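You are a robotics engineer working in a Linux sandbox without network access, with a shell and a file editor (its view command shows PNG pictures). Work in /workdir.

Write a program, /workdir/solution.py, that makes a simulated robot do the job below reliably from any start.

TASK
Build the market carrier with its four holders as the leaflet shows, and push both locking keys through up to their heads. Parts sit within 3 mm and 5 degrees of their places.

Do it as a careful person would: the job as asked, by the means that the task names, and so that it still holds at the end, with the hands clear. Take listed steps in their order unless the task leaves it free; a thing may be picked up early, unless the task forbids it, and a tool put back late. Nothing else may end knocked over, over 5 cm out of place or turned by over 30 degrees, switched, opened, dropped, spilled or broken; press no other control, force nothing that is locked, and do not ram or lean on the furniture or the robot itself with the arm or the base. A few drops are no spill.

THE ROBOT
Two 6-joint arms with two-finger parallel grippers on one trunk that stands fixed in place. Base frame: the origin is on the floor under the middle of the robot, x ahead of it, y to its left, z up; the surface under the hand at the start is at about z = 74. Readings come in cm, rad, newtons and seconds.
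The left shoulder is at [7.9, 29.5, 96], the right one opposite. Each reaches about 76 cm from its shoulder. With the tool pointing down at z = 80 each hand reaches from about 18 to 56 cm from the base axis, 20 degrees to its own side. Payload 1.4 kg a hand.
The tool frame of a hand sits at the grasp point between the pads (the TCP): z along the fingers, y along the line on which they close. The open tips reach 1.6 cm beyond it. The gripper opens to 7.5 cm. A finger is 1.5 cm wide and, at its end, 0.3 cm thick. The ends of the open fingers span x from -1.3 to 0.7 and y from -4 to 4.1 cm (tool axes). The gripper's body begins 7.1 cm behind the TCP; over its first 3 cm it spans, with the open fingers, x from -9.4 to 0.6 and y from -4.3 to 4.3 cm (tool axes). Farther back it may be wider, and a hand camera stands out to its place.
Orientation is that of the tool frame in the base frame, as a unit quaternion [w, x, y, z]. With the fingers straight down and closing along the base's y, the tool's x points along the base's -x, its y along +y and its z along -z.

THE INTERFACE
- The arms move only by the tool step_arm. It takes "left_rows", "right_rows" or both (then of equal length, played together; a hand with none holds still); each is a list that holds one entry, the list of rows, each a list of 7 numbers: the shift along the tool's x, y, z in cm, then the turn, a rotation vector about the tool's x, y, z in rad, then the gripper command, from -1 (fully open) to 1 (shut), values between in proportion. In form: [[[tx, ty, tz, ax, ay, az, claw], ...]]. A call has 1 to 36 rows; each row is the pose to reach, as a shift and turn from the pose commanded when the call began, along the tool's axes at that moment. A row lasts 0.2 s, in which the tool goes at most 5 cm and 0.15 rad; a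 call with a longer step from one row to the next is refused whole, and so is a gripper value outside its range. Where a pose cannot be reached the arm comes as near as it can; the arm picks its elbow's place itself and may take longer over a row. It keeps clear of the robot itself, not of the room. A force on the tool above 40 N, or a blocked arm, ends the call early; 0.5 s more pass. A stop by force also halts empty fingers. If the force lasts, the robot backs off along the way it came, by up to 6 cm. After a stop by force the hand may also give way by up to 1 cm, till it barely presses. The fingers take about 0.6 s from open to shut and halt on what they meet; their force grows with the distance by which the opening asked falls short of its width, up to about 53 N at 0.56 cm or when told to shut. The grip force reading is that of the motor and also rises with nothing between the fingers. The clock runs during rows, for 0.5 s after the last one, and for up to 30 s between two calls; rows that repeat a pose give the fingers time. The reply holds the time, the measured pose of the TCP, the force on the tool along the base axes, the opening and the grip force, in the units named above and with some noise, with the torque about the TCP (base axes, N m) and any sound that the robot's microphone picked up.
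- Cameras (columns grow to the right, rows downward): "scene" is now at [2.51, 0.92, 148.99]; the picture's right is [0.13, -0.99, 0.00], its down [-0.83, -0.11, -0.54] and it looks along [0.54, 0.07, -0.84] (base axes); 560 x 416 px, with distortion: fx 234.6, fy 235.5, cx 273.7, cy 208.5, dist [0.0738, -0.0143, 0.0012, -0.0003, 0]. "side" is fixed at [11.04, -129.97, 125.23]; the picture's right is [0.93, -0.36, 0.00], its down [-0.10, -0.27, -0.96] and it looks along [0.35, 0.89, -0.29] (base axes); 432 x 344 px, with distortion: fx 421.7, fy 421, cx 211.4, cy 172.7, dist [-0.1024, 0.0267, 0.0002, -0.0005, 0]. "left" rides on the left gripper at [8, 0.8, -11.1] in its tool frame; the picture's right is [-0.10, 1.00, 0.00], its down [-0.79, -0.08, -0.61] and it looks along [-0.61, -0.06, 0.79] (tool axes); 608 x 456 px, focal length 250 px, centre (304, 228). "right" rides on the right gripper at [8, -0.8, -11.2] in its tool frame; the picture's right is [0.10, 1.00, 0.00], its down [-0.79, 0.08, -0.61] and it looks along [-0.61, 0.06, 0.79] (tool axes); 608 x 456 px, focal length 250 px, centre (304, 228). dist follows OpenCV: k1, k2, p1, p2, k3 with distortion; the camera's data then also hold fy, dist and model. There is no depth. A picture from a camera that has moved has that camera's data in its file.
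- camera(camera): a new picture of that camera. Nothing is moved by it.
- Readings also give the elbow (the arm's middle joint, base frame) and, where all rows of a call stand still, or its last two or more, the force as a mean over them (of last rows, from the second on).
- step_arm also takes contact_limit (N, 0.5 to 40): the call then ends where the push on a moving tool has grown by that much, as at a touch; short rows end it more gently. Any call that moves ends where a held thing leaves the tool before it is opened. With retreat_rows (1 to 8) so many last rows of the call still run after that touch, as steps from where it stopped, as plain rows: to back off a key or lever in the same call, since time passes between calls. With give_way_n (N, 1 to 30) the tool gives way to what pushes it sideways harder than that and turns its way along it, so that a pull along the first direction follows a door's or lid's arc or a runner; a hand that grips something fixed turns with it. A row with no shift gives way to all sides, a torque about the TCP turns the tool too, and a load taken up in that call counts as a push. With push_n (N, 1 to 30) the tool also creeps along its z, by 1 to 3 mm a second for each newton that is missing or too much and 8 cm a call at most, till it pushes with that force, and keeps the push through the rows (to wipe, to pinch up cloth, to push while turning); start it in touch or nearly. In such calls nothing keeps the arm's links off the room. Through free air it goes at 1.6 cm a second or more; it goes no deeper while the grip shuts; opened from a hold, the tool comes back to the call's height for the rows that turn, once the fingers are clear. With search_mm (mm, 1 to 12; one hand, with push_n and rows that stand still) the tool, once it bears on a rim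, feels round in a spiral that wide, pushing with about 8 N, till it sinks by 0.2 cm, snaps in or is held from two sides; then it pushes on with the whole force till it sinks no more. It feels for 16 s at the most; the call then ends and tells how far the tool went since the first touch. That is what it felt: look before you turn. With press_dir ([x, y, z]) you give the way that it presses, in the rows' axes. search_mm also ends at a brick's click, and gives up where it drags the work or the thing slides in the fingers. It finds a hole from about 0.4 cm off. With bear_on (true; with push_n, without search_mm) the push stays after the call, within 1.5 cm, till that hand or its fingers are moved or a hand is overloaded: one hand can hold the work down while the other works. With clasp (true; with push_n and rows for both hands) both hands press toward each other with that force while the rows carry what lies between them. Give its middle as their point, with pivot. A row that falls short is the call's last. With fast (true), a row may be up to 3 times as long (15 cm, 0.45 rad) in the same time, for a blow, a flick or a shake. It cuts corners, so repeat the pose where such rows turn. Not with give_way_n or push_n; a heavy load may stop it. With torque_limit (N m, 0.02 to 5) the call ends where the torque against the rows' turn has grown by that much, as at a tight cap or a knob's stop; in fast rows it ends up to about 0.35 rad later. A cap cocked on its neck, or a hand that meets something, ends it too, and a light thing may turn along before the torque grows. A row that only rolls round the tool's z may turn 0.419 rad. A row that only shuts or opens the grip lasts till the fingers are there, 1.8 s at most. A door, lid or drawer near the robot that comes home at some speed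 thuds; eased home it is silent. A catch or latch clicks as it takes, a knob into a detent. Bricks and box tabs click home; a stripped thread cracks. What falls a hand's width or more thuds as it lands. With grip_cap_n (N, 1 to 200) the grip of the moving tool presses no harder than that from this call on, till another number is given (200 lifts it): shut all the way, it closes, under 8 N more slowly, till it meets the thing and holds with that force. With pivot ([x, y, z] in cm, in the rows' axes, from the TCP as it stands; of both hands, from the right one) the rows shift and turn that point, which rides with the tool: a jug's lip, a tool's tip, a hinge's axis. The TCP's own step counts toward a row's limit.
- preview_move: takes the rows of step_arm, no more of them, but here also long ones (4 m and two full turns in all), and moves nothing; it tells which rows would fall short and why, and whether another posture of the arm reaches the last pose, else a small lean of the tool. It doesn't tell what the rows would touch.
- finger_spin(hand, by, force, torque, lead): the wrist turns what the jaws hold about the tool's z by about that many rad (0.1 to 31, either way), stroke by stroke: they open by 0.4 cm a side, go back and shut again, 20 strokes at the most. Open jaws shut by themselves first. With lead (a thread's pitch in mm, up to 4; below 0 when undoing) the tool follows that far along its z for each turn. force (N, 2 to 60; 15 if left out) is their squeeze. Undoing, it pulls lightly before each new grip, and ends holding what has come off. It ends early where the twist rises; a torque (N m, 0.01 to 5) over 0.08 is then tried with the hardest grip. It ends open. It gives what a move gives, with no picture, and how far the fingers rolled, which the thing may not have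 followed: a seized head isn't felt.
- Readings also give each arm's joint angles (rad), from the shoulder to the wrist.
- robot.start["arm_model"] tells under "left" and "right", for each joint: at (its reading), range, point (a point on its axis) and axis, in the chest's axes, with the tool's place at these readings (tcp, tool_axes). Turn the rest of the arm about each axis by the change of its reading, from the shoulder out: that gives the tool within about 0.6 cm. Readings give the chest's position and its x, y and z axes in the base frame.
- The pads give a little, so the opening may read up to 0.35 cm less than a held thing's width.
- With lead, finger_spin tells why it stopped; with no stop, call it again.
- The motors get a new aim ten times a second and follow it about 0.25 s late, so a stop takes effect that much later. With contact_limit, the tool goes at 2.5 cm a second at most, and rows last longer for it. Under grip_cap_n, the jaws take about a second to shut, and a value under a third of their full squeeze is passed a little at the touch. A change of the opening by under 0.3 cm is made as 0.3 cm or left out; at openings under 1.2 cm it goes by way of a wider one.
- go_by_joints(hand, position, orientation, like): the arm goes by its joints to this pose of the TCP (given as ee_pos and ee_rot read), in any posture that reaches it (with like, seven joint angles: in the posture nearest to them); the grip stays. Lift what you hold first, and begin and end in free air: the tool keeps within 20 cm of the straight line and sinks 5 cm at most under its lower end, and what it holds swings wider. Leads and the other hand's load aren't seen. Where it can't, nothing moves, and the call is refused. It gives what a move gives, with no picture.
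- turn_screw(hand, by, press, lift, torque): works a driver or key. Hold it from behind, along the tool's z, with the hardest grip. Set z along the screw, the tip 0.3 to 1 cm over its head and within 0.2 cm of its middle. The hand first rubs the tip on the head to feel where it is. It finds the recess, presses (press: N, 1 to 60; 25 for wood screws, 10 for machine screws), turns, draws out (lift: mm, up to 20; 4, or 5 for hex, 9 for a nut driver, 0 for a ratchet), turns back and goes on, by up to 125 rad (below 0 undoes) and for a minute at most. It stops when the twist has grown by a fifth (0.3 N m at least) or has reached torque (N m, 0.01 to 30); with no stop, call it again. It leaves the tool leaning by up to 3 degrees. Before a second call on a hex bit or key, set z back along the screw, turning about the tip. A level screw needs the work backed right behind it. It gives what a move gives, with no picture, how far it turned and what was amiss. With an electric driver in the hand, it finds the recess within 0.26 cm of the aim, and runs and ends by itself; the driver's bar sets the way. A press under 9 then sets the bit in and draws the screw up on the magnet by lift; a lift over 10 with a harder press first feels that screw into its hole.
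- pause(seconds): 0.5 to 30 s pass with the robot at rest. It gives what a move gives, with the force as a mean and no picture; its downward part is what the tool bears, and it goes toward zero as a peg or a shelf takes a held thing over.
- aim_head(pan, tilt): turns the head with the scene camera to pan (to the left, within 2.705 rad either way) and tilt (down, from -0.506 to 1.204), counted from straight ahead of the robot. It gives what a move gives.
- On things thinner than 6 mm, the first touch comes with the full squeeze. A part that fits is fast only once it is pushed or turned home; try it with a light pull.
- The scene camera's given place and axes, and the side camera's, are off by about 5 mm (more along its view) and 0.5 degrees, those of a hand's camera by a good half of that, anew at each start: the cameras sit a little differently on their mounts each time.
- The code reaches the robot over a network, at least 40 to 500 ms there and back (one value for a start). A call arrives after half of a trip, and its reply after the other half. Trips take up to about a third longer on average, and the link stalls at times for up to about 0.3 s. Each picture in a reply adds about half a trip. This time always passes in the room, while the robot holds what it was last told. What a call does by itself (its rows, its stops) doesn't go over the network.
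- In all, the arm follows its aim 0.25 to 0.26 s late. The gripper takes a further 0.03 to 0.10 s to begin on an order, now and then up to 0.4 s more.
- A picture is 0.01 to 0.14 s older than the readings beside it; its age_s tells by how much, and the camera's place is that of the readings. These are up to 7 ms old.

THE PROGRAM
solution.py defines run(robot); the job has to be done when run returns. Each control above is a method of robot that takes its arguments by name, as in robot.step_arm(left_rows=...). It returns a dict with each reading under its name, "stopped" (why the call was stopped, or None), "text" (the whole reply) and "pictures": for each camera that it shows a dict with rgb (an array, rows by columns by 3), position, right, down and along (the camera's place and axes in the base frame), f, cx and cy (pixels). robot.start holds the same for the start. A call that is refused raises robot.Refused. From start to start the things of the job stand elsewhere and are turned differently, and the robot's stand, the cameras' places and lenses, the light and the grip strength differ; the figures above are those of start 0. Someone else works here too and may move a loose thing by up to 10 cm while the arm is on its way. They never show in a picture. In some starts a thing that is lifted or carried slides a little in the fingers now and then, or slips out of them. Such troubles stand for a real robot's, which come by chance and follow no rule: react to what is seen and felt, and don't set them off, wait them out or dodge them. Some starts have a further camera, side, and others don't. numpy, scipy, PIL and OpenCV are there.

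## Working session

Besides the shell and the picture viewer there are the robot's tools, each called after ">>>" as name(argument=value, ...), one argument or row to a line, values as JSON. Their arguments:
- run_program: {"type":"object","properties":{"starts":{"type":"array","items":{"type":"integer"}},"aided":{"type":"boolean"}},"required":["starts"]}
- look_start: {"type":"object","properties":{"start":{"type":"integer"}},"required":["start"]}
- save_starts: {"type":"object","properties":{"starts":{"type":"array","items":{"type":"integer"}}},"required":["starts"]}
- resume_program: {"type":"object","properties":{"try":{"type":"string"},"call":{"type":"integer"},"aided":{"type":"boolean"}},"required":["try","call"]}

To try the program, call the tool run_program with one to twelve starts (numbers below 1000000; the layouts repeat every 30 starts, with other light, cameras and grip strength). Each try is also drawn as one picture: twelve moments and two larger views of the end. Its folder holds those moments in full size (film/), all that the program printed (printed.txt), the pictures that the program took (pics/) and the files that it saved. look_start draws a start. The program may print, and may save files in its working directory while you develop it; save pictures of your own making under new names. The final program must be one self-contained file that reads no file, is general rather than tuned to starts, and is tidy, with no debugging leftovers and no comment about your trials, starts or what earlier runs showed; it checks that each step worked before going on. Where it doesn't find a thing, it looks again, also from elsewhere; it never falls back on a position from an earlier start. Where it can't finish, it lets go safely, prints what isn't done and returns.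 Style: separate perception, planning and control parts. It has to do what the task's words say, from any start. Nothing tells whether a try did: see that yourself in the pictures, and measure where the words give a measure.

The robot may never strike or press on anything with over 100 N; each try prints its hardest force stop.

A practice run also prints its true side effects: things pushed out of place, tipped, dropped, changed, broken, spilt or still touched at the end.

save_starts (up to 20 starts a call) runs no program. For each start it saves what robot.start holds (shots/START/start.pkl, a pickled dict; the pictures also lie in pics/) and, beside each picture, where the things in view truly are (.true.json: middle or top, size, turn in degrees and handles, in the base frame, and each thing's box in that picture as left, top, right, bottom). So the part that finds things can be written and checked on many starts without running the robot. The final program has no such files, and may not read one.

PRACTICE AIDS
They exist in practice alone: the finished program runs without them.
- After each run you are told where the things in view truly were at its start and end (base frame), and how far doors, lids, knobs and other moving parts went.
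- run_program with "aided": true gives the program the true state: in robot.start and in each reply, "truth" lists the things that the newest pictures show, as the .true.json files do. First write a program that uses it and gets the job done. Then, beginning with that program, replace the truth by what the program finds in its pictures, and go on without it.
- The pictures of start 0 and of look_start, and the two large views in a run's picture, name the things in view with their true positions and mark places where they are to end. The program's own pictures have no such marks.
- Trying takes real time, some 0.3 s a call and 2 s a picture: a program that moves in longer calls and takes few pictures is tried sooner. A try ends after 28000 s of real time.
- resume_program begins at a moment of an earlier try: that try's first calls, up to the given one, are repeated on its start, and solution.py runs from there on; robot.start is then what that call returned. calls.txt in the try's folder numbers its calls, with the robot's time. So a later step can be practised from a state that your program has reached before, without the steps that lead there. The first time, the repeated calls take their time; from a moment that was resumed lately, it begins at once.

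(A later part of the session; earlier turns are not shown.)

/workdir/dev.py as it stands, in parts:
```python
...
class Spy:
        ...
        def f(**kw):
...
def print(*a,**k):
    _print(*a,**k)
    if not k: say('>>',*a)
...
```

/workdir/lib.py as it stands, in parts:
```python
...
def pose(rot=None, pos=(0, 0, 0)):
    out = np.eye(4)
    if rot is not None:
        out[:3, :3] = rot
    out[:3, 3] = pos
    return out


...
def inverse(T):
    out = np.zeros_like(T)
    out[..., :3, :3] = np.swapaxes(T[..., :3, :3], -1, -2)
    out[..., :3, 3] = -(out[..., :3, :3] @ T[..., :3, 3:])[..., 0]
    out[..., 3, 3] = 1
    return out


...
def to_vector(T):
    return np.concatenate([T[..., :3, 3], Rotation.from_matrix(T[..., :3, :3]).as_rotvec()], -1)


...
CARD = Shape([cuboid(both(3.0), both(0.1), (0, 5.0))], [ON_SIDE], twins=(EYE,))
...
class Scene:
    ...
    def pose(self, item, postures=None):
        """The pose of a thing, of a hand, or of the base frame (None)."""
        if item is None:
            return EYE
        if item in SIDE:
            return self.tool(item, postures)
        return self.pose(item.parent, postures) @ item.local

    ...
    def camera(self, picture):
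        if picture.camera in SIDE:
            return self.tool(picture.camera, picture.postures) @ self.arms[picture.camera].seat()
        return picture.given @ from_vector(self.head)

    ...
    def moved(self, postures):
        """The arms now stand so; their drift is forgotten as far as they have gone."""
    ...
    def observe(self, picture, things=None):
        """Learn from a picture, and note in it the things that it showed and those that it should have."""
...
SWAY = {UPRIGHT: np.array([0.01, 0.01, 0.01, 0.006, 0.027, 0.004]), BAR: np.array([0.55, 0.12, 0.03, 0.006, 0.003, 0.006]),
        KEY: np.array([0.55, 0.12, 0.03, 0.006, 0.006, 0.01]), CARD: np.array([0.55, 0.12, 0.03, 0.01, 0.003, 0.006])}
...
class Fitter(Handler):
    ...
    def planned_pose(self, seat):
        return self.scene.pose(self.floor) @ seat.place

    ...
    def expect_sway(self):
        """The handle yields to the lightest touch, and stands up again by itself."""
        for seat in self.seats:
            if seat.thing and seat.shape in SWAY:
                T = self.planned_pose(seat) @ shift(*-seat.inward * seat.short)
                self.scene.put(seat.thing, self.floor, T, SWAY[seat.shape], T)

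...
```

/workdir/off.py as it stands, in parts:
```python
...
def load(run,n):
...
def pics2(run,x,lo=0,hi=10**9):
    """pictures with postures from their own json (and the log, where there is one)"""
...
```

```bash
cd /workdir; cat src/g2_fitting.py src/g3_job.py
```

```text
# ======================================================================================
# The job: fitting a part into its seat
# ======================================================================================

SEATED = np.array([0.04, 0.04, 0.03, 0.008, 0.008, 0.008])


class Fitter(Handler):
    seats = ()

    def planned_pose(self, seat):
        return self.scene.pose(self.floor) @ seat.place

    def seat_pose(self, seat):
        """The seat as it has swayed with its bearers."""
        T, sways = self.planned_pose(seat), []
        for bearer in seat.bearers:
            planned = self.planned_pose(bearer)
            point = np.clip(apply(inverse(planned), T[:3, 3]), bearer.shape.low, bearer.shape.high)
            sways.append(apply(self.scene.pose(bearer.thing), point) - apply(planned, point))
        return shift(*np.mean(sways, 0)) @ T if sways else T

    def expect_sway(self):
        """The handle yields to the lightest touch, and stands up again by itself."""
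        for seat in self.seats:
            if seat.thing and seat.shape in SWAY:
                T = self.planned_pose(seat) @ shift(*-seat.inward * seat.short)
                self.scene.put(seat.thing, self.floor, T, SWAY[seat.shape], T)

    def offset(self, thing, seat):
        return inverse(self.seat_pose(seat)) @ self.scene.pose(thing)

    def short_of(self, thing, seat, goal=EYE):
        """How far the thing's outermost corner is short of a pose in its seat; infinite where it is beside that."""
        offset, corners = self.offset(thing, seat), cuboid(*np.c_[thing.shape.low, thing.shape.high][:2], [0])
        if np.linalg.norm(np.cross(offset[:3, 3] - goal[:3, 3], seat.inward)) > 0.5:
            return np.inf
        return ((apply(goal, corners) - apply(offset, corners)) @ seat.inward).max()

    def astray(self, seat):
        """Whether the seat's part is shifted or turned by more than its play there allows."""
        offset = inverse(self.planned_pose(seat)) @ self.scene.pose(seat.thing)
        off = np.linalg.norm(apply(offset, seat.shape.middle) - seat.shape.middle)
        return off > (0.27 if seat.shape in SWAY else 0.36) or separation(EYE, offset)[1] > 0.075

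    def post_lookout(self, hold, T, others):
        """Bring the free hand's camera to where it sees the held thing at T. Returns the camera that now does."""
        hand = OTHER[hold.hand]
        self.arms[hand].opening = 0
        for q in self.planner.lookouts(hold, T, others)[:3]:
            with contextlib.suppress(Trouble):
                self.go(hand, q)
                return hand
        return "scene"

    def line_up(self, hold, seat, stop, lookout):
        """Bring the held thing to the start of its way in, by sight."""
        thing, arm = hold.thing, self.arms[hold.hand]
        arm.glide(self.tool_for(thing, self.seat_pose(seat) @ stop.pose))
        arm.keep_aim()
        for _ in range(3):
            self.watch(hold, lookout)
            goal, before = self.seat_pose(seat) @ stop.pose, arm.q
            arm.settle(self.tool_for(thing, goal), apply(goal, stop.point), lever=seat.lever)
            if travel(before, arm.q) < 1.0:
                break

    def work_in(self, hold, seat, stops, lookout):
        """Take the held thing along the stops. Returns whether it got to the last."""
        poses, forces, points = sampled(stops)
        T = self.seat_pose(seat)
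        self.arms[hold.hand].bear(self.tool_for(hold.thing, T @ poses), [apply(T @ P, p) for P, p in zip(poses, points)],
                                  forces @ T[:3, :3].T)
        self.scene.loosen(self.floor, lying(0.05, 0.004))
        self.scene.loosen(hold.thing, SLIP, self.scene.pads(hold.hand))
        self.expect_sway()
        self.watch(hold, lookout)
        return self.short_of(hold.thing, seat, stops[-1].pose) < stops[-1].slack

    def wiggle(self, hold, seat, lookout):
        """Press the thing in while a sideways push goes round and round, ever stronger."""
        here = self.offset(hold.thing, seat)
        stops = [Stop(here)]
        for angle in np.arange(16) * np.pi / 3:
            aside = np.array([np.cos(angle), np.sin(angle), 0]) * min(1.0, 0.4 + angle / 12)
            stops.append(Stop(shift(*0.25 * aside - 0.1 * UP) @ blend(here, shift(z=here[2, 3]), 0.7), 2.5 * aside - 3 * UP))
        return self.work_in(hold, seat, stops + [Stop(EYE, -5 * UP, slack=min(0.45, 0.4 * seat.depth))], lookout)

    def go_in(self, hold, seat, way, lookout):
        self.line_up(hold, seat, way[0], lookout)
        checks = [0] + [i for i, stop in enumerate(way) if stop.slack]
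        if all(self.work_in(hold, seat, way[first:last + 1], lookout) for first, last in zip(checks, checks[1:])):
            return True
        return not seat.bearers and any(self.wiggle(hold, seat, lookout) for _ in range(2))

    def draw_out(self, hold, seat):
        """Take the held thing straight back till it is clear of the seat, however that has swayed."""
        thing, arm, T = hold.thing, self.arms[hold.hand], self.planned_pose(seat)
        arm.relax()
        inward, here = T[:3, :3] @ seat.inward, self.scene.pose(thing)
        way = (here[:3, 3] - T[:3, 3]) @ inward + seat.depth + (1.7 if seat.shape is KEY else 1.2)
        arm.glide(self.tool_for(thing, shift(*-inward * way) @ here), step=0.3)
        self.expect_sway()

    def leave_in(self, hold, seat, lookout):
        """Set the handle upright if it has swayed, let go, and see that the thing has stayed."""
        thing, arm = hold.thing, self.arms[hold.hand]
        short = np.clip(self.short_of(thing, seat), 0, seat.depth)
        short, sinking = (short, 0.0) if seat.shape is KEY else (0.0, short)
        T = self.planned_pose(seat) @ shift(*-seat.inward * short)
        if seat.bearers:
            arm.relax()
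            arm.glide(shift(*(T - self.scene.pose(thing))[:2, 3]) @ arm.tool(), step=0.2)
        self.let_go(hold, self.floor, T, SEATED * max(1, sinking / 0.1))
        seat.thing, seat.short = thing, short
        self.expect_sway()
        self.check(seat, [self.look(camera) for camera in (hold.hand, lookout)])

    def check(self, seat, pictures):
        """Empty the seat again unless the pictures show its part in it."""
        thing = seat.thing
        seen = any(thing in p.fits for p in pictures)
        short = self.short_of(thing, seat) if seen or not any(thing in p.misses for p in pictures) else np.inf
        if short > (seat.depth - 0.13 if seat.shape is KEY else 0.3):
            seat.thing, seat.short = None, 0.0
            if not seen:
                self.find_again(thing)
            raise Trouble(f"the {thing.name} has not stayed in its seat")
        if seat.shape is KEY:
            seat.short = max(short, 0)

    def insert(self, hold, seat):
        thing, arm = hold.thing, self.arms[hold.hand]
        if not any(self.carry(hold, lambda: self.seat_pose(seat) @ seat.approach) for _ in range(4)):
            raise Trouble("things keep going astray")
        T = self.seat_pose(seat)
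        ways = self.planner.ranked_ways(hold, seat, T)
        lookout = self.post_lookout(hold, T @ seat.mouth, [T @ way[0].pose for way in ways])
        self.watch(hold, lookout)
        for way in itertools.islice(itertools.cycle(ways), 12 if seat.bearers else 6):
            try:
                done = self.go_in(hold, seat, way, lookout)
            except Trouble:
                self.draw_out(hold, seat)
                raise
            if done:
                return self.leave_in(hold, seat, lookout)
            self.draw_out(hold, seat)
        arm.glide(self.tool_for(thing, self.seat_pose(seat) @ seat.approach))
        raise Trouble(f"the {thing.name} won't go into its seat")

    def squeeze_home(self, seat):
        """Press a started key home between two fingers, one on its head and one behind the tenon."""
        gap, T = opening(SQUEEZE_WIDTH + seat.short, TAKING_PLAY), self.seat_pose(seat)
        hold = self.planner.squeeze(seat.thing, T @ shift(-seat.short / 2), gap)
        self.reach(hold)
        arm = self.arms[hold.hand]
        start = arm.tool()
        try:
            for share in (0.4, 0.7, 1.0):
                arm.opening = gap + share * (SQUEEZE_WIDTH - 0.5 - gap)
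                arm.glide(shift(*T[:3, 0] * share * seat.short / 2) @ start, step=0.15)
            arm.set_opening(0)
            seat.short = np.clip(arm.gap + 0.15 - SQUEEZE_WIDTH, 0, seat.short)
        finally:
            self.draw_off(hold, opening(max(arm.gap, SQUEEZE_WIDTH), TAKING_PLAY))
            self.expect_sway()
        self.check(seat, [self.look(hold.hand)])
# ======================================================================================
# The job: the whole carrier
# ======================================================================================

LAST_PARTS = UPRIGHT, BAR, KEY


class Builder(Fitter):
    """Works through the leaflet. Destination is where the floor is yet to be slid to."""

    destination, rack_shoved = None, False

    def loose(self, shape=None):
        """The parts that are still to be fitted."""
        fitted = [seat.thing for seat in self.seats]
        return [t for t in self.scene.known(shape) if t not in fitted and t.shape not in (FLOOR, RACK)]

    def on_table(self):
        return [t for t in self.loose() if t.parent is None]

    def giving(self, thing, seat, T):
        return {hand: self.planner.giving(hand, thing, seat, T) for hand in SIDE}

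    def put_by(self, plan):
        """Carry out a plan for putting a thing down elsewhere. Returns whether there was one."""
        if plan and not self.skim(plan[0]):
            self.pick(plan[0])
            self.set_down(*plan)
        return plan is not None

    def site(self):
        """The floor's pose for the work, and the boxes that are to be kept free for it and the carrier."""
        floor = self.scene.pose(self.floor) if self.destination is None else self.destination
        return floor, self.planner.track(self.floor, floor) + moved_boxes(floor, CARRIER_BULK)

    def aside(self, thing, harmless=lambda: True, reserved=()):
        """A plan for putting a thing out of the carrier's way, ready for its seat; or None."""
        floor, kept = self.site()
        seat = next(seat for seat in self.seats if seat.shape is thing.shape and seat.thing is None)
        with self.planner.supposing(without=self.loose()):
            give = {hand: np.minimum(costs, 6) for hand, costs in self.giving(thing, seat, floor @ seat.place).items()}
        return self.planner.by_way_of_table(thing, give, [*kept, *reserved], harmless)

    def vacate_spot(self, thing):
        """Move a smaller part off a spot where this one could be put aside. Returns whether that could be done."""
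        planner, smaller = self.planner, [t for t in self.on_table() if t.shape.radius < thing.shape.radius]
        with planner.supposing(self.site()[1], smaller):
            spots = planner.spots(thing, thing.shape.stable[:1])
        groups = dict.fromkeys(tuple(planner.touched_by(moved_boxes(T, thing.shape.boxes), smaller, 1.6)) for T in spots)
        for group in sorted(filter(None, groups), key=len)[:8]:
            with planner.supposing(without=group):
                plan = self.aside(thing)
            if plan and any(self.put_by(self.aside(t, reserved=moved_boxes(plan[1], thing.shape.boxes))) for t in group):
                return True
        return False

    def blockers(self, place, works, wanted):
        """A few things near the place whose absence lets works() come true, none of them needless."""
        def works_without(things):
            with self.planner.supposing(without=things):
                return works()

        things = sorted((t for t in self.on_table() if t not in wanted),
                        key=lambda t: np.linalg.norm((self.scene.pose(t)[:3, 3] - place)[:2]) - t.shape.high[2])[:7]
        if not works_without(things):
            return []
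        for thing in things[::-1]:
            rest = [t for t in things if t is not thing]
            things = rest if works_without(rest) else things
        return things

    def make_room(self, place, works, wanted=()):
        """Move one of the things that keep works() from being true. Returns whether that could be done."""
        things = self.blockers(place, works, wanted)

        def harmless():
            with self.planner.supposing(without=things):
                return works()

        return (any(self.put_by(self.aside(thing, harmless)) for thing in things)
                or (len(wanted) < 2 and any(self.free(thing, wanted) for thing in things)))

    def free(self, thing, others=()):
        """Move one of the things that keep the hands from this one, or else shove it. Returns whether that could be done."""
        if self.planner.can_take(thing):
            return False
        if self.make_room(self.scene.pose(thing)[:3, 3], lambda: self.planner.can_take(thing), [thing, *others]):
            return True
        return thing.parent is None and any(self.shove_for(thing, moved) for moved in (thing, *self.bases_near(thing)))

    def bases_near(self, thing):
        """The floor, and the rack unless it has been shoved before, where they are right beside the thing."""
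        return [base for base in (self.floor, self.stock.rack)[:2 - self.rack_shoved]
                if self.planner.touched_by(moved_boxes(base.local, base.shape.boxes), [thing], 1.5)]

    def shove_for(self, thing, moved):
        """Shove a thing, or a base beside it a little, so that it is easier to take. Returns whether that could be done."""
        planner = self.planner
        shoves = [shove for hand in SIDE for shove in planner.shoves(hand, moved)
                  if moved is thing or np.linalg.norm(shove[1]) < (3 if moved.shape is RACK else 5)]
        with planner.supposing(self.site()[1] if self.destination is not None or thing.shape in LAST_PARTS else (), self.loose()):
            after = np.array([np.mean([planner.hindrance(thing, moved, end) for end in ends]) for _, _, ends in shoves])
            worthwhile = after < max(planner.hindrance(thing, moved, moved.local) - 0.2, 5)
        if worthwhile.any():
            costs = np.where(worthwhile, 2 * after, np.inf) + [hold.cost for hold, _, _ in shoves]
            self.shove(*shoves[costs.argmin()][:2])
            self.rack_shoved |= moved.shape is RACK
        return worthwhile.any()

    def clear_up(self, but=None):
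        """One step toward having no fallen part, but one of this shape, lie on another. Returns whether nothing more can be done."""
        for thing in self.on_table():
            others = [t for t in self.scene.known() if t not in (thing, self.stock.rack)]
            if (thing.shape is not but and not thing.shape.is_resting(thing.local)
                    and any(self.planner.touched_by(moved_boxes(self.scene.pose(t), t.shape.boxes), [thing], 0.6) for t in others)
                    and self.put_by(self.aside(thing))):
                return False
        return True

    def draw_in(self):
        """One step toward having the floor within reach. Returns whether nothing more can be done for that."""
        for goal in self.planner.workplaces(self.floor):
            self.destination = goal
            in_way = self.planner.touched_by(self.planner.track(self.floor, goal), self.on_table(), 1.5)
            if not in_way:
                self.slide_floor(goal)
                break
            thing = max(in_way, key=lambda t: t.shape.radius)
            if self.put_by(self.aside(thing)) or self.free(thing) or self.vacate_spot(thing):
                return False
        self.destination = None
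        return True

    def set_out(self):
        """One step toward having the last parts where the carrier won't hem them in. Returns whether they are."""
        with self.planner.supposing(moved_boxes(self.scene.pose(self.floor), CARRIER_BULK), self.loose()):
            hemmed = [t for t in self.on_table() if t.shape in LAST_PARTS and not self.planner.can_take(t, askew=False)]
        return not any(self.put_by(self.aside(thing)) or (thing.local[2, 2] < 0.9 and self.free(thing)) for thing in hemmed)

    def fill(self, seat):
        """One step toward having the seat filled. Returns whether it is."""
        if seat.thing is not None and seat.thing.missed > 1:
            seat.thing, seat.short = None, 0.0
            raise Trouble(f"a {NAMES[seat.shape]} has left its seat")
        uppermost = all(s.thing is None or s.shape is seat.shape for s in self.seats[self.seats.index(seat):])
        if seat.thing is not None and uppermost and seat.shape not in SWAY and self.astray(seat):
            seat.thing = None
            raise Trouble(f"a {NAMES[seat.shape]} stands askew")
        if seat.thing is not None:
            if seat.short > HOME_SLACK / 2:
                self.squeeze_home(seat)
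            return seat.short < HOME_SLACK
        if self.clear_up(seat.shape):
            self.fetch(seat)
        return False

    def fit(self, seat, hold, *passing):
        """Take a part and fit it, with the other hand if a pose and a hold for passing it on are given."""
        if self.skim(hold):
            return
        self.pick(hold)
        if passing:
            self.pass_on(hold, *passing)
        self.insert(self.hold, seat)

    def bring(self, seat, things, give):
        """Fit one of these parts by one of the given grasps, or do something that makes that possible. Returns whether it did."""
        planner, goal = self.planner, self.seat_pose(seat) @ seat.last
        holds = [hold for thing in things for hold in [planner.direct(thing, goal, give)] if hold]
        if holds:
            self.fit(seat, min(holds, key=lambda hold: hold.cost))
        if holds or any(self.put_by(planner.by_way_of_table(thing, give)) for thing in things):
            return True
        for plan in filter(None, (planner.by_way_of_air(thing, goal, give) for thing in things)):
            self.fit(seat, *plan)
            return True
        onward = {max(SIDE, key=lambda hand: give[hand].min()): grasps(seat.shape).costs}
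        return any(map(self.free, things)) or any(self.put_by(planner.by_way_of_table(thing, onward)) for thing in things)

    def fetch(self, seat):
        """One step toward having a part in the seat, if possible one that sits askew in the carrier or lies on something."""
        T, things = self.seat_pose(seat), self.loose(seat.shape)

        def in_reach():
            return min(costs.min() for costs in self.giving(things[0], seat, T).values()) < np.inf

        if not in_reach():
            if not self.make_room(T[:3, 3], in_reach):
                raise Trouble(f"the {things[0].name}'s seat is out of reach")
            return
        rank = {t: 0 if t.parent is self.floor else 1 if t.parent is None and not t.shape.is_resting(t.local) else 2 for t in things}
        give = self.giving(things[0], seat, T)
        if not any(self.bring(seat, [t for t in things if rank[t] == k], give) for k in sorted(set(rank.values()))):
            raise Trouble(f"no way to take the {things[0].name}")

    def fill_all(self, seats):
        """One step on the first of these seats that isn't filled, or on the last if its part is in hand. Returns whether all are."""
        if self.hold is not None:
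            self.insert(self.hold, seats[-1])
        return all(self.fill(seat) for seat in seats)

    def still_holds(self, hold):
        """Whether the thing is in the fingers at all, however it has turned there. The card is too thin to be felt."""
        as_planned, gap = self.fingers_hold(hold), self.arms[hold.hand].gap
        if gap > 0.3:
            hold.width = hold.width if as_planned else gap + 0.1
        return gap > 0.3 or (as_planned and hold.thing not in self.look(hold.hand).misses)

    def recover(self):
        """After a mishap: free the hands, but for the card, which can't stand, and find what is not where it was."""
        hold = self.hold
        if hold is not None and self.still_holds(hold):
            self.park(OTHER[hold.hand])
            if hold.thing.shape is not CARD:
                self.set_down(hold, self.planner.resting_place(hold))
        elif hold is not None:
            self.hold, arm = None, self.arms[hold.hand]
            self.scene.put(hold.thing, None, self.planner.landing(hold.thing), lying(3, 1))
            if self.planner.space(hold.hand, arm.gap).gaps(arm.model.solve(shift(z=LIFT) @ arm.tool()))[0] > 0.5:
                arm.glide(shift(z=LIFT) @ arm.tool())
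            self.find_again(hold.thing)
        self.park_both()
        self.look("scene")
        self.find_again(*(thing for thing in (self.floor, self.stock.rack, *self.loose()) if thing.missed))
        self.search_table()

    def persist(self, step, *arguments):
        """Repeat a step till it tells that it is done, recovering from each mishap."""
        mishaps, trouble, self.excused = 0, None, []
        for _ in range(25):
            try:
                if trouble:
                    self.recover()
                trouble = None
                if step(*arguments):
                    return
            except Trouble as error:
                print("Mishap:", error)
                for hand, arm in self.arms.items():
                    self.planner.shunned[hand].append(arm.tool())
                mishaps, trouble = mishaps + 1, error
                if mishaps > 8:
                    raise
        raise Trouble("the work makes no headway")

    def misplaced(self):
        """Look the carrier over. Returns the seats whose parts are not in place."""
        self.expect_sway()
        top = apply(self.scene.pose(self.floor), (0, 0, 15))
        for hand, side in SIDE.items():
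            self.park_both()
            for way in ((-0.8, 0.3 * side, 0.7), (-0.1, 0.5 * side, 1)):
                self.look_from(hand, top, way, 28)
        return [seat for seat in self.seats if self.astray(seat) or seat.thing.missed]

    def straighten(self, seat):
        """Take hold of the bar and set the handle upright."""
        bar, here = seat.thing, self.scene.pose(seat.thing)
        costs = {hand: (self.planner.rate(hand, bar, [here], TAKING_PLAY) + grasps(BAR).costs)[None] for hand in SIDE}
        hold = self.planner.hold(bar, costs, [])
        if hold is None:
            raise Trouble("no way to take hold of the handle")
        self.grip(hold)
        arm = self.arms[hold.hand]
        goal = hold.tool(self.planned_pose(seat))
        arm.glide(goal, step=0.2)
        arm.settle(goal, goal[:3, 3])
        self.draw_off(hold, hold.gap)

    def finish(self):
        """One step toward having every part in place. Returns whether all are."""
        wrong = self.misplaced()
        if not self.fill_all(self.seats):
            return False
        for seat in wrong:
            if seat.shape is BAR:
                self.straighten(seat)
            elif seat.shape is KEY:
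                self.check(seat, [])
                self.fill(seat)
            else:
                continue
            return False
        for seat in wrong:
            print(f"Not in place: a {NAMES[seat.shape]}")
        return True

    def build(self):
        self.survey()
        self.search_table()
        self.seats = leaflet_seats(np.sign(self.scene.pose(self.floor)[0, 1]))
        self.persist(self.clear_up)
        self.persist(self.draw_in)
        for count, seat in enumerate(self.seats):
            if seat.shape is not self.seats[count - 1].shape:
                self.persist(self.set_out)
            self.persist(self.fill_all, self.seats[:count + 1])
        self.persist(self.finish)

    def stand_clear(self):
        """Put down what is held, and take both hands away."""
        with contextlib.suppress(Trouble):
            if self.hold is not None and self.still_holds(self.hold):
                self.set_down(self.hold, self.planner.resting_place(self.hold))
        with contextlib.suppress(Trouble):
            self.park_both()


def run(robot):
    builder = Builder(robot)
    try:
        builder.build()
    except Trouble as trouble:
        left = [NAMES[seat.shape] for seat in builder.seats if seat.thing is None or seat.short > HOME_SLACK]
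        print(f"Not finished: {trouble}. Still to be fitted: {', '.join(left) if builder.seats else 'all parts'}.")
    builder.stand_clear()
```

```bash
cd /workdir; ls *.py | tr '\n' ' '; cat off.py; ls runs/036_start55/pics | head -6; python3 -c "
import json;d=json.load(open('runs/036_start55/pics/'+sorted(__import__('os').listdir('runs/036_start55/pics'))[14]));print(list(d))"; grep -E "FINAL|stall|>>" runs/036_start45/trace.txt | cut -c1-330; tail -25 runs/036_start45/printed.txt | cut -c1-250
```

```text
b1.py b2.py b3.py b4.py c2.py c3.py cal0.py cat.py chk.py ctl0.py d1.py d2.py d3.py d4.py dev.py devdrop.py dfit.py dims.py drop.py e.py ed.py ed1.py ed10.py ed11.py ed12.py ed13.py ed14.py ed15.py ed16.py ed17.py ed18.py ed19.py ed2.py ed20.py ed21.py ed22.py ed23.py ed24.py ed25.py ed26.py ed27.py ed28.py ed29.py ed3.py ed30.py ed31.py ed32.py ed4.py ed5.py ed6.py ed7.py ed8.py ed9.py edit.py exp_base.py fake.py fl1.py fl2.py gr.py grmodel.py h1.py h2.py k1.py kfit.py kfit2.py kin.py l1.py l2.py lag2.py lagscan.py lib.py lift.py lint.py m1.py m2.py m3.py m4.py m5.py m6.py main0.py mc.py mem0.py mont.py off.py ov.py p1.py p2.py p3.py p4.py p5.py p6.py p7.py p8.py plot.py q1.py q10.py q11.py q12.py q13.py q14.py q15.py q16.py q17.py q18.py q2.py q3.py q4.py q5.py q6.py q7.py q8.py q9.py room.py rs.py s1.py s2.py s3.py sol_survey.py solution.py sv.py sw1.py sw2.py t.py t1.py t2.py t3.py tools.py up.py # offline: a Builder from a snapshot
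import sys,glob,pickle,importlib,cat
open('/workdir/lib.py','w').write(cat.source())
from lib import *
import lib
np.set_printoptions(suppress=True,linewidth=200,precision=2)
class R:
    class Refused(Exception): pass
    def __init__(s): s.start=pickle.load(open('/workdir/shots/2/start.pkl','rb'))
def load(run,n):
    d=pickle.load(open((glob.glob('/workdir/runs/%s/s%04d.pkl'%(run,n))+glob.glob('/workdir/runs/%s*/s%04d.pkl'%(run,n)))[0],'rb'))
    x=Builder(R()); sc=x.scene; th=lambda i:i if i is None or i in SIDE else sc.things[i]
    for h,a in x.arms.items():
        v=dict(d['arms'][h]); vars(a.friction).update(v.pop('fr')); vars(a).update(v); sc.arms[h].nominal_seat,sc.arms[h].errors=d['models'][h]
    sc.head,sc.covariance,sc.postures=d['head'],d['cov'],x.rig.postures()
    for t,(p,l) in zip(sc.things,d['things']): t.parent,t.local=th(p),l
    x.stock.table,x.stock.leaflet=d['table'],d['leaflet']; sc.furniture=[(LEAFLET,d['leaflet'],.3)]
    x.planner.room=surroundings(d['table'])+moved_boxes(d['leaflet'],LEAFLET.boxes); x.planner.unexplored=[]
    x.seats=leaflet_seats(np.sign(sc.pose(x.floor)[0,1]))
    for s,(t,short) in zip(x.seats,d['seats']): s.thing,s.short=th(t),short
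    return x
def listing(x):
    for t in x.scene.known(): print(t.name,x.scene.pose(t)[:3,3].round(1),getattr(t.parent,'name',t.parent))
import json,os
def pics_of(run):
    d=glob.glob('/workdir/runs/%s*'%run)[0]; L=pickle.load(open(d+'/log.pkl','rb'))
    ns=[int(l.split()[0]) for l in open(d+'/calls.txt') if l.split()[-1]=='camera']
    fs=[f for f in sorted(glob.glob(d+'/pics/*.png'),key=lambda f:int(os.path.basename(f).split('_')[0])) if not os.path.basename(f).startswith('000')]
    for n,f in zip(ns,fs):
        cam=f[:-4].split('_')[-1]; j=f[:-4]+'.json'
        if os.path.exists(j): data=json.load(open(j)); pics_of.last[cam]=data
        else: data=pics_of.last[cam]
        post={h:[(l[3],l[4],l[6]) for l in L if l[1]==h and l[0]<=n][-1] for h in SIDE}
        yield n,(lambda cam=cam,data=data,f=f,post=post:Picture(cam,dict(data,rgb=cv2.imread(f)[:,:,::-1]),post))
pics_of.last={}
def fresh(run,snapn):
    x=load(run,snapn); sc=x.scene
    for t in sc.things: t.local=t.parent=None
    for m in sc.arms.values(): m.errors[:]=0
    sc.head[:]=0; sc.covariance=np.diag(sc.SPREAD**2); sc.furniture=[]; x.stock.table=None
    return x
def overlay(sc,pic,s=1):
    im=cv2.resize(pic.rgb[:,:,::-1],None,fx=s,fy=s,interpolation=cv2.INTER_CUBIC); im=np.uint8(255*(im/255)**.75); scr=sc.screens(pic)
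    for t in sc.known():
        for u in sc.sight(pic,t,scr).traced(EYE)[0]: cv2.circle(im,tuple(np.int32(((u+.5)*s-.5)*16)),14,(0,255,0) if t in pic.fits else (255,0,255),-1,cv2.LINE_AA,4)
    return im
def pics2(run,x,lo=0,hi=10**9):
    """pictures with postures from their own json (and the log, where there is one)"""
    d=glob.glob('/workdir/runs/%s*'%run)[0]; L=pickle.load(open(d+'/log.pkl','rb')) if os.path.exists(d+'/log.pkl') else []
    ns=[int(l.split()[0]) for l in open(d+'/calls.txt') if l.split()[-1]=='camera']
    fs=[f for f in sorted(glob.glob(d+'/pics/*.png'),key=lambda f:int(os.path.basename(f).split('_')[0])) if not os.path.basename(f).startswith('000')]
    last={c:json.load(open(d+'/pics/000_%s.json'%c)) for c in('scene','left','right')}; out=[]
    for n,f in zip(ns,fs):
        cam=f[:-4].split('_')[-1]; j=f[:-4]+'.json'
        if os.path.exists(j): last[cam]=json.load(open(j))
        if not lo<=n<=hi: continue
        post={h:([(PARKED,np.zeros(6),0)]+[(l[3],l[4],l[6]) for l in L if l[1]==h and l[0]<=n])[-1] for h in SIDE}
        p=Picture(cam,dict(last[cam],rgb=cv2.imread(f)[:,:,::-1].copy()),post); p.n=n
        if cam in SIDE: post[cam]=(joint_angles(SIDE[cam],p.given@inverse(x.scene.arms[cam].nominal_seat)),*post[cam][1:])
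        out.append(p)
    return out
000_left.json
000_left.png
000_right.json
000_right.png
000_scene.json
000_scene.png
['position', 'right', 'down', 'along', 'f', 'cx', 'cy', 'age_s']
>> Mishap: the left arm was stopped
>> Mishap: a thing was not where it had been
REACH #968 t1510 stall card [ 28.7 -26.9  78.7] left c1.24 w0.2 [-1.8  0.   2.8] z [ 0.1 -0.8 -0.5]
  DONE stall card tries 1 short 0.00 [46.0, 1.3, 96.7] -89.0 5 [94.2, 99.2]
FINAL ['stall card'] upr[0.0 -0.0 0.0|0.0 0.1 0.1] upr[0.0 0.0 -0.0|-0.1 0.2 0.1] bar[0.4 -0.1 0.5|-0.2 -0.0 0.1] key[0.4 -0.4 0.2|0.0 -0.1 -0.0] key[0.2 0.3 0.5|0.1 0.1 -0.1] car[0.1 2.6 0.4|-1.0 -0.0 0.0]
>> Not in place: a stall card
>> calls 1017 t 1609.0
Mishap: the left arm was stopped
Mishap: a thing was not where it had been
Not in place: a stall card
calls 1017 t 1609.0
```

```bash
cd /workdir; for f in runs/03[0-6]_*/trace.txt; do a=$(grep "DONE stall" $f | tail -1 | awk '{print $(NF-3), $(NF-2)}'); b=$(grep FINAL $f | tail -1 | sed 's/.*car\[/[/'); [ -n "$a" ] && echo "$(echo $f | cut -c6-16) $a $b"; done | awk '{printf "%s; ", $0} NR%2==0{print ""}'; echo; grep -A22 "REACH #968" runs/036_start45/trace.txt | cut -c1-150; cat src/e1_grasps.py | sed -n 1,119p | grep -n -i -B1 -A4 card
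```

```text
032_start35 -85.0 3 [-0.5 1.6 0.3|-0.6 0.0 -0.1]; 032_start39 -87.0 0 [1.3 -0.1 0.4|-0.0 -0.0 0.1]; 
033_start32 -93.0 5 [0.8 1.0 0.2|-0.4 0.0 0.1]; 033_start42 -90.0 0 [-0.6 -0.3 0.2|0.0 0.0 0.1]; 
034_start56 -94.0 0 [-0.9 -0.0 0.2|0.0 0.0 0.0]; 034_start63 -91.0 0 [0.2 0.3 0.1|-0.0 0.0 0.1]; 
034_start67 -93.0 0 [-0.1 -0.3 0.2|0.1 0.0 0.2]; 034_start69 -87.0 0 [-0.4 0.3 0.1|-0.1 0.0 0.1]; 
036_start38 -91.0 0 [-1.0 -0.0 0.1|-0.1 -0.0 0.1]; 036_start42 -90.0 0 [-0.5 -0.3 0.3|-0.2 0.0 -0.2]; 
036_start43 -94.0 0 [0.2 -0.4 0.2|-0.1 0.0 0.2]; 036_start44 -96.0 0 [-0.7 0.1 0.4|-0.1 0.0 -0.0]; 
036_start45 -89.0 5 [0.1 2.6 0.4|-1.0 -0.0 0.0]; 036_start59 -92.0 0 [0.4 -0.1 0.3|-0.2 0.0 0.2]; 
036_start60 -92.0 0 [0.3 -0.4 0.2|0.0 -0.0 0.3]; 036_start61 -90.0 0 [1.5 0.1 0.1|0.1 0.0 -0.0]; 
036_start64 -83.0 0 [0.2 0.1 0.2|-0.1 0.0 0.1]; 036_start71 -92.0 0 [-0.5 -0.1 0.2|-0.0 0.0 0.1]; 

REACH #968 t1510 stall card [ 28.7 -26.9  78.7] left c1.24 w0.2 [-1.8  0.   2.8] z [ 0.1 -0.8 -0.5]
    o416s - fl 50/59 #970
    o417l 25/45 fl - #972
    o418s - fl - #973
    o419l 25/32 fl - #975
    o420s - fl - #976
    at [1.0 1.0 -0.5|1.4 -1.5 -2.6]
    o421l 16/19 fl - #981
    held [0.0 -0.0 -0.1|-0.2 0.0 -0.2] gap 0.11
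  INSERT [ 0.   0.  20.2] z [ 0.  -0.9 -0.5]
    o422l 18/19 fl - #983 [-60.0 91.0 92.8|28.2 -0.3 4.1] sway[-0.2  0.7  0.2] 
    o423s 11/12 fl 51/59 #984 [-59.9 91.1 92.6|28.3 -0.6 4.0] sway[-0.1  0.7  0.2] 
    o424l 14/19 fl - !upr #986 [0.8 -2.6 30.8|-0.1 -0.1 -0.1] sway[-0.1  0.7  0.3] 
    o425s - fl 50/59 #987 [0.8 -2.6 30.8|-0.1 -0.1 -0.1] sway[-0.1  0.7  0.3] 
    o426l 13/19 fl - #989 [1.0 -2.9 30.5|-0.2 -0.1 0.1] sway[-0.1  0.7  0.4] 
    o427r 52/65 fl 93/98 #990 [1.8 -3.0 29.2|-0.3 -1.9 0.0] sway[-0.2  0.7  0.4] 
   try 1
    o428l - fl - #992 [0.6 2.2 18.2|20.0 -9.7 2.0] sway[-0.2  0.7  0.4] 
    o429r 44/53 fl 88/95 #993 [2.0 2.4 18.7|20.2 -9.6 2.1] sway[-0.2  0.7  0.5] 
    start #994 [2.6 2.4 19.2|20.5 -9.8 2.0] sway[-0.2  0.7  0.5] 
    o430l - fl - !key #997 [-1.5 0.8 0.9|0.1 -0.5 0.0] sway[2.1 1.  0.9] 
    o431r 31/36 fl 93/97 #998 [-0.6 0.5 0.8|0.1 -0.5 0.0] sway[0.7 1.3 0.6] 
    worked True #998 [-0.6 0.5 0.8|0.1 -0.5 0.0] sway[0.7 1.3 0.6] F[-6.  2.  4.]
112-                ((0.45, 0, 0.9), X_AXIS, 4.8, 1.5)],
113:        CARD: [((x, 0, z), Y_AXIS, 0.2, 0.2 * abs(x) + 0.2 * (z - 2.8)) for x in (-1.8, 0, 1.8) for z in (2.8, 3.9)],
114-    }[shape]))
115-    if shape is KEY:
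116-        entries += [(tool, 1.95, 0.3) for tool in over_shaft(-0.975, 1.95)]
117-    if shape is HOLDER:
```

```bash
cd /workdir; cat > q19.py <<'E'
from off import *
lib.SWAY[CARD][:]=[0.55,0.06,0.03,0.05,0.003,0.006]
for run in sys.argv[1:]:
    n=int(sorted(glob.glob('runs/%s/s*.pkl'%run))[-1][-8:-4]); x=load(run,n); x.expect_sway(); s=x.seats[-1]; out=[]
    for p in pics2(run,x,n):
        x.scene.moved(p.postures); x.scene.observe(p); f=p.fits.get(s.thing)
        v=to_vector(inverse(x.planned_pose(s))@x.scene.pose(s.thing))
        out.append('%s %s y%.1f a%.1f'%(p.camera[0],'%d/%d'%(f.hits,f.count) if f else '-',v[1]*10,np.degrees(v[3])))
    print(run,' | '.join(out))
E
python3 q19.py 036_start45 033_start32 032_start35 036_start38 036_start42 036_start43 036_start44 036_start59 036_start60 036_start61 036_start64 036_start71 034_start56 034_start63; cat src/e2_planner.py | sed -n 1,260p
```

```text
036_start45 r 22/26 y0.0 a-4.2
033_start32 r 23/27 y-0.0 a-2.1 | l 19/27 y0.7 a-1.4 | l 28/37 y0.7 a-1.3 | r 23/26 y0.7 a-1.3 | r 32/47 y0.4 a-3.5
# ======================================================================================
# Planning: where to look from, how to hold a part, and where to put it by
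# ======================================================================================

PARKED = np.array([0, -0.6, 1.9, 0.7, np.pi / 2, 0])
TAKING_PLAY, LEAVING_PLAY, LIFT = 1.5, 0.9, 3.5
TWISTS = (0.0, -0.2, 0.2, -0.4, 0.4)
WORKPLACES = (45.0, 47.0), (48.0, 49.0), (49.5, 50.5)


@dataclasses.dataclass
class Hold:
    """How a hand takes a thing: the grasp on the thing's twin, the fingers' gap, and the shift that the hand comes from."""

    thing: Thing
    hand: str
    twin: np.ndarray
    grasp: np.ndarray
    width: float
    gap: float
    cost: float
    coming: np.ndarray
    unseen: bool = False

    def tool(self, T):
        """The tool's pose for the thing at T."""
        return T @ self.twin @ self.grasp

    @property
    def chosen(self):
        """Marks this grasp among those of the thing."""
        return (grasps(self.thing.shape).poses == self.grasp).all((1, 2))


def opening(width, play):
    return float(np.clip(width + play, 1.3, FULL_GAP))


def stretch(q):
    """A cost that grows as the elbow straightens, where the hand is ever harder to place."""
    return 0.08 / (q[..., 2] - 0.24) ** 3


def twisted(tools, angle):
    """Tool poses turned about the plumb line through their pads."""
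    pads = turn(2, np.zeros(tools.shape[:-2]), apply(tools, PAD_MIDDLE))
    return pads @ turn(2, angle) @ inverse(pads) @ tools


def shoved(shape, T, point, step, count, readiness):
    """Poses through which a part that lies at T goes when this point of it is taken so many steps; it turns with that readiness."""
    poses = [T]
    for k in range(count):
        lever = (point + k * step - apply(poses[-1], shape.middle)) * (1, 1, 0)
        spin = readiness * np.cross(lever, step)[2] / (lever @ lever + shape.radius ** 2 / 4)
        poses.append(turn(2, spin, point + (k + 1) * step) @ shift(*-point - k * step) @ poses[-1])
    return np.array(poses)


def surroundings(middle):
    """The table with this middle, and the walls and the shelf that stand just beyond its edges."""
    (near, right), (far, left) = middle - TABLE_HALF, middle + TABLE_HALF
    return [span(near, far, right, left, 60, TABLE_TOP), span(-40, far + 20, left + 1, left + 20, 0, 200),
            span(far + 1, far + 20, right, left, 0, 200), span(middle[0] - 9, far, right - 30, right - 3, 0, 200)]


def moved_boxes(T, boxes):
    return [(T @ box, half) for box, half in boxes]


def timed(space, path, short=0.0):
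    """Postures along the path till so short of its end, one to a row: slow at the ends, at corners and where it is tight."""
    q = np.vstack([path[0]] + [between(a, b, 0.5)[1:] for a, b in zip(path, path[1:])])
    q = q[:max(2, np.flatnonzero(travel(q, q[-1]) >= short).max(initial=0) + 1)]
    along = np.r_[0, np.cumsum(travel(q[:-1], q[1:]))]
    speed = np.interp(along, along[::4], np.clip(0.7 + 1.2 * space.gaps(q[::4]), 1.0, 5.0))
    for corner in path:
        speed[travel(q, corner).argmin()] = 1.5
    speed[[0, -1]] = 1.0
    speed = np.sqrt((speed ** 2 + 2.0 * np.abs(along[:, None] - along)).min(1))
    time = np.r_[0, np.cumsum(np.diff(along) / speed[1:])]
    rows = np.linspace(0, time[-1], int(time[-1]) + 2)[1:]
    return np.transpose([np.interp(rows, time, column) for column in q.T])


class Planner:
    def __init__(self, scene, lenses):
        self.scene, self.lenses, self.rng = scene, lenses, np.random.default_rng(2)
        self.room = [span(14, 110, -70, 70, 60, TABLE_TOP), span(0, 110, 48, 70, 0, 200), span(35, 110, -70, -49, 0, 200)]
        self.unexplored = [span(14, 110, -70, 70, 60, 100.5)]
        self.supposed, self.ignored = [], []
        self.shunned = {hand: [] for hand in SIDE}

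    @contextlib.contextmanager
    def supposing(self, boxes=(), without=()):
        """Plan as if these boxes were there, and these things were not."""
        before = self.supposed, self.ignored
        self.supposed, self.ignored = [*before[0], *boxes], [*before[1], *without]
        try:
            yield
        finally:
            self.supposed, self.ignored = before

    def boxes(self, without=()):
        """The room, and the things that aren't in a hand or left out."""
        things = [t for t in self.scene.known() if t not in (*without, *self.ignored) and t.parent not in SIDE]
        return self.room + self.unexplored + self.supposed + [
            box for thing in things for box in moved_boxes(self.scene.pose(thing), thing.shape.boxes)]

    def space(self, hand, gap, without=(), other_q=None):
        """The room for one arm and its load, with the other arm as it stands or at other_q."""
        other = OTHER[hand]
        links = self.scene.arms[other].links(self.scene.postures[other][0] if other_q is None else other_q)
        robot = TRUNK + [box for link, boxes in zip(links, LIMB_BOXES) for box in moved_boxes(link, boxes)]
        load, beside = self.scene.held(hand), self.scene.held(other)
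        if beside is not None and beside not in without:
            robot += moved_boxes(links[3] @ beside.local, beside.shape.boxes)
        spheres = load and np.c_[apply(load.local, load.shape.spheres[:, :3]), load.shape.spheres[:, 3]]
        return Space(self.scene.arms[hand], self.boxes(without), robot, gap, spheres)

    def viewpoints(self, hand, target, side, distance, scatter, strictness=4.0, around=0.0):
        """Clear postures whose camera sees the target and so far around it from about that side, the best first."""
        count, model = 1500, self.scene.arms[hand]
        sides = unit(unit(side) + scatter * self.rng.normal(size=(count, 3)))
        distances = distance * self.rng.uniform(0.85, 1.3, count)
        rays = unit(self.rng.uniform((-0.45, -0.55, 1), (0.45, -0.25 + around / 60, 1), (count, 3)))
        aiming = unit(rays - sides) * np.pi
        cameras = (from_vector(np.c_[target + sides * distances[:, None], aiming])
                   @ from_vector(np.c_[0 * rays, rays * self.rng.uniform(-np.pi, np.pi, (count, 1))]))
        q = model.solve(cameras @ inverse(model.seat()))
        margins = limit_margin(q)
        costs = strictness * (1 - sides @ unit(side)) + distances / distance - np.minimum(margins, 0.4)
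        patch = np.array(list(itertools.product((-1, -0.4, 0.4, 1), (-1, -0.4, 0.4, 1), (0, 0.8))))
        x, y, deep = np.moveaxis(apply(inverse(cameras), target + around * patch), -1, 0)
        costs -= 3 * ((np.abs(x) < 1.15 * deep) & (np.abs(y) < 0.87 * deep) & (y < 1.1 * np.abs(x) - 0.12 * deep)).mean(1)
        chosen = np.flatnonzero(margins > 0.12)
        chosen = chosen[np.argsort(costs[chosen])[:300]]
        if not len(chosen):
            return q[:0]
        gaps = self.space(hand, self.scene.postures[hand][2]).gaps(q[chosen], 2.5)
        costs = costs[chosen] - 0.3 * gaps + travel(q[chosen], self.scene.postures[hand][0]) / 300
        return q[chosen[np.argsort(costs)[gaps[np.argsort(costs)] > 1.5]]]

    def rate(self, hand, thing, poses, play, wanted=None, twist=0.0):
        """The cost of each grasp for taking the thing through these poses, with the fingers opened by play at the first."""
        options = grasps(thing.shape)
        costs = np.full(len(options.costs), np.inf)
        if wanted is not None and not wanted.any():
            return costs
        tools = twisted(np.array(poses)[:, None] @ options.poses, twist)
        tools[:, [] if wanted is None else ~wanted] = np.nan
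        q = self.scene.arms[hand].solve(tools)
        margins = limit_margin(q).min(0)
        usable = margins > 0.08
        for width in np.unique(options.widths[usable]):
            chosen = np.flatnonzero(usable & (options.widths == width))
            gaps = self.space(hand, opening(width, play), [thing], PARKED).gaps(q[0, chosen], 1.5, False)
            shut = self.space(hand, width, [thing], PARKED)
            for row in q[1:]:
                gaps[gaps > 0.12] = np.minimum(gaps[gaps > 0.12], shut.gaps(row[chosen[gaps > 0.12]], 1.5, False))
            chosen, gaps = chosen[gaps > 0.12], gaps[gaps > 0.12]
            costs[chosen] = 0.15 / gaps + 0.12 / margins[chosen] + stretch(q[:, chosen]).max(0)
        return costs + 2 * self.failures(hand, tools).max(0)

    def failures(self, hand, tools):
        """How often the hand has failed at about each of these poses."""
        return sum((np.abs((tools - T) / (0.3, 0.3, 0.3, 3.5)).max((-2, -1)) < 1 for T in self.shunned[hand]), np.zeros(tools.shape[:-2]))

    def retreat(self, hand, thing, T, grasp, gap, twist=0.0, other_q=PARKED):
        """A straight shift that takes the open hand clear of the thing at T, or None."""
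        tool, model = T @ grasp, self.scene.arms[hand]
        space, spheres = self.space(hand, gap, [thing], other_q), hand_spheres(gap)
        own = Obstacles(moved_boxes(T, thing.shape.boxes))
        back, up = -tool[:3, 2], unit(UP - tool[:3, 1] * tool[2, 1])
        tool = twisted(tool, twist)
        for direction in (back, unit(back + up), up):
            shifts = turn(2, np.zeros(20), np.outer(np.arange(1, 21) * 0.5, direction))
            around = space.gaps(model.solve(shifts @ tool), 1.5, False)
            free = np.flatnonzero(np.minimum(own.gaps(shifts @ tool, spheres), around + 0.3) > 1.0)
            if len(free) and around[:free[0]].min(initial=1) > 0.1:
                passing = apply(inverse(T) @ shifts[:free[0] + 1] @ tool, spheres[:, :3])
                if all((thing.shape.distance(points) - spheres[:, 3]).min() > 0.05 for points in passing):
                    return shifts[free[0]]
        return None

    def taking(self, hand, thing, T, wanted=None, twists=TWISTS[:1]):
        """Costs of the grasps (columns) for lifting the thing from T, for each twist and twin (rows).

        With a twist the fingers come askew, and turn the thing into line as they shut.
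        """
        return np.array([10 * abs(twist) + self.rate(hand, thing, [T @ twin, shift(z=LIFT) @ T @ twin],
                                                     TAKING_PLAY + 6 * abs(twist), wanted, twist)
                         for twist in twists for twin in thing.shape.twins])

    def any_taking(self, thing, askew=True):
        """Costs {hand: table} for lifting the thing from where it is, askew only if there is no other way; or None."""
        for twists in (TWISTS[:1], TWISTS)[:1 + askew]:
            costs = {hand: self.taking(hand, thing, self.scene.pose(thing), None, twists) + grasps(thing.shape).costs for hand in SIDE}
            if self.hold(thing, costs, []):
                return costs
        return None

    def giving(self, hand, thing, seat, T):
        """Costs of the grasps for fitting the thing into the seat at T."""
        options = grasps(thing.shape)
        costs = options.costs + self.rate(hand, thing, [T @ seat.last, T @ seat.mouth, T @ seat.approach], LEAVING_PLAY)
        starts = T @ np.array([way[0].pose for way in seat.ways()])[:, None] @ options.poses[costs < np.inf]
        barred = (limit_margin(self.scene.arms[hand].solve(starts)) < 0.08).mean(0)
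        costs[costs < np.inf] += np.where(barred < 1, barred, np.inf)
        return costs

    def hold(self, thing, costs, goals):
        """The cheapest of the grasps {hand: costs} that the hand can come to and go from, or None."""
        options, T = grasps(thing.shape), self.scene.pose(thing)
        ranked = sorted((cost, hand, *index) for hand, table in costs.items()
                        for index, cost in np.ndenumerate(table) if cost < np.inf)
        for cost, hand, row, i in ranked[:25]:
            twist, twin = list(itertools.product(TWISTS, thing.shape.twins))[row]
            grasp, width = options.poses[i], options.widths[i]
            gap = opening(width, TAKING_PLAY + 6 * abs(twist))
            coming = self.retreat(hand, thing, T @ twin, grasp, gap, twist)
            if coming is not None and self.failures(hand, T @ twin @ grasp) < 3 and all(
                    self.retreat(hand, thing, goal, grasp, opening(width, LEAVING_PLAY)) is not None for goal in goals):
                twin = inverse(T) @ twisted(T @ twin @ grasp, twist) @ inverse(grasp)
                return Hold(thing, hand, twin, grasp, width, gap, cost, coming)
        return None

    def direct(self, thing, T, give):
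        """A hold that takes the thing from where it is to T by one of the given grasps, or None."""
        here = self.scene.pose(thing)
        return self.hold(thing, {hand: costs + self.taking(hand, thing, here, costs < np.inf)
                                 for hand, costs in give.items()}, [T])

    def can_take(self, thing, askew=True):
        return self.any_taking(thing, askew) is not None

    def spots(self, thing, rests):
        """Poses at which the thing could rest on the table, well clear of all else; many lie square to the robot."""
        count, shape = 8000, thing.shape
        places = np.c_[self.rng.uniform((23, -50), (58, 50), (count, 2)), np.full(count, TABLE_TOP)]
        headings = self.rng.integers(4, size=count) * np.pi / 2 + self.rng.normal(size=count) * self.rng.choice((0.05, 1), count)
        poses = turn(2, headings, places) @ self.rng.choice([rest @ twin for rest in rests for twin in shape.twins], count)
        table, half = self.room[0]
        corners = (apply(poses, cuboid(*np.c_[shape.low, shape.high])) - table[:3, 3])[..., :2]
        poses[:, :2, 3] += np.maximum(1 - half[:2] - corners.min(1), 0) + np.minimum(half[:2] - 1 - corners.max(1), 0)
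        gaps = Obstacles(self.boxes([thing])[1:]).gaps(poses, shape.spheres, 3.0)
        return poses[np.argsort(-gaps, kind="stable")[:(gaps > 1.3).sum()]]

    def leaving(self, hand, thing, spot, wanted):
        """Costs of the wanted grasps for putting the thing down at the spot."""
        return self.rate(hand, thing, [spot, shift(z=LIFT) @ spot], LEAVING_PLAY, wanted)

    def by_way_of_table(self, thing, give, reserved=(), harmless=lambda: True):
        """A hold, and a spot from which one of the given grasps can take the thing on; or None.

        The spot lies outside the reserved boxes, and harmless() is true with the thing there.
        """
        take, found = self.any_taking(thing), []
        if take is None:
            return NoneTraceback (most recent call last):
  File "/workdir/q19.py", line 5, in <module>
    for p in pics2(run,x,n):
             ~~~~~^^^^^^^^^
  File "/workdir/off.py", line 52, in pics2
    last={c:json.load(open(d+'/pics/000_%s.json'%c)) for c in('scene','left','right')}; out=[]
                      ~~~~^^^^^^^^^^^^^^^^^^^^^^^^^
FileNotFoundError: [Errno 2] No such file or directory: '/workdir/runs/032_start35/pics/000_scene.json'
```

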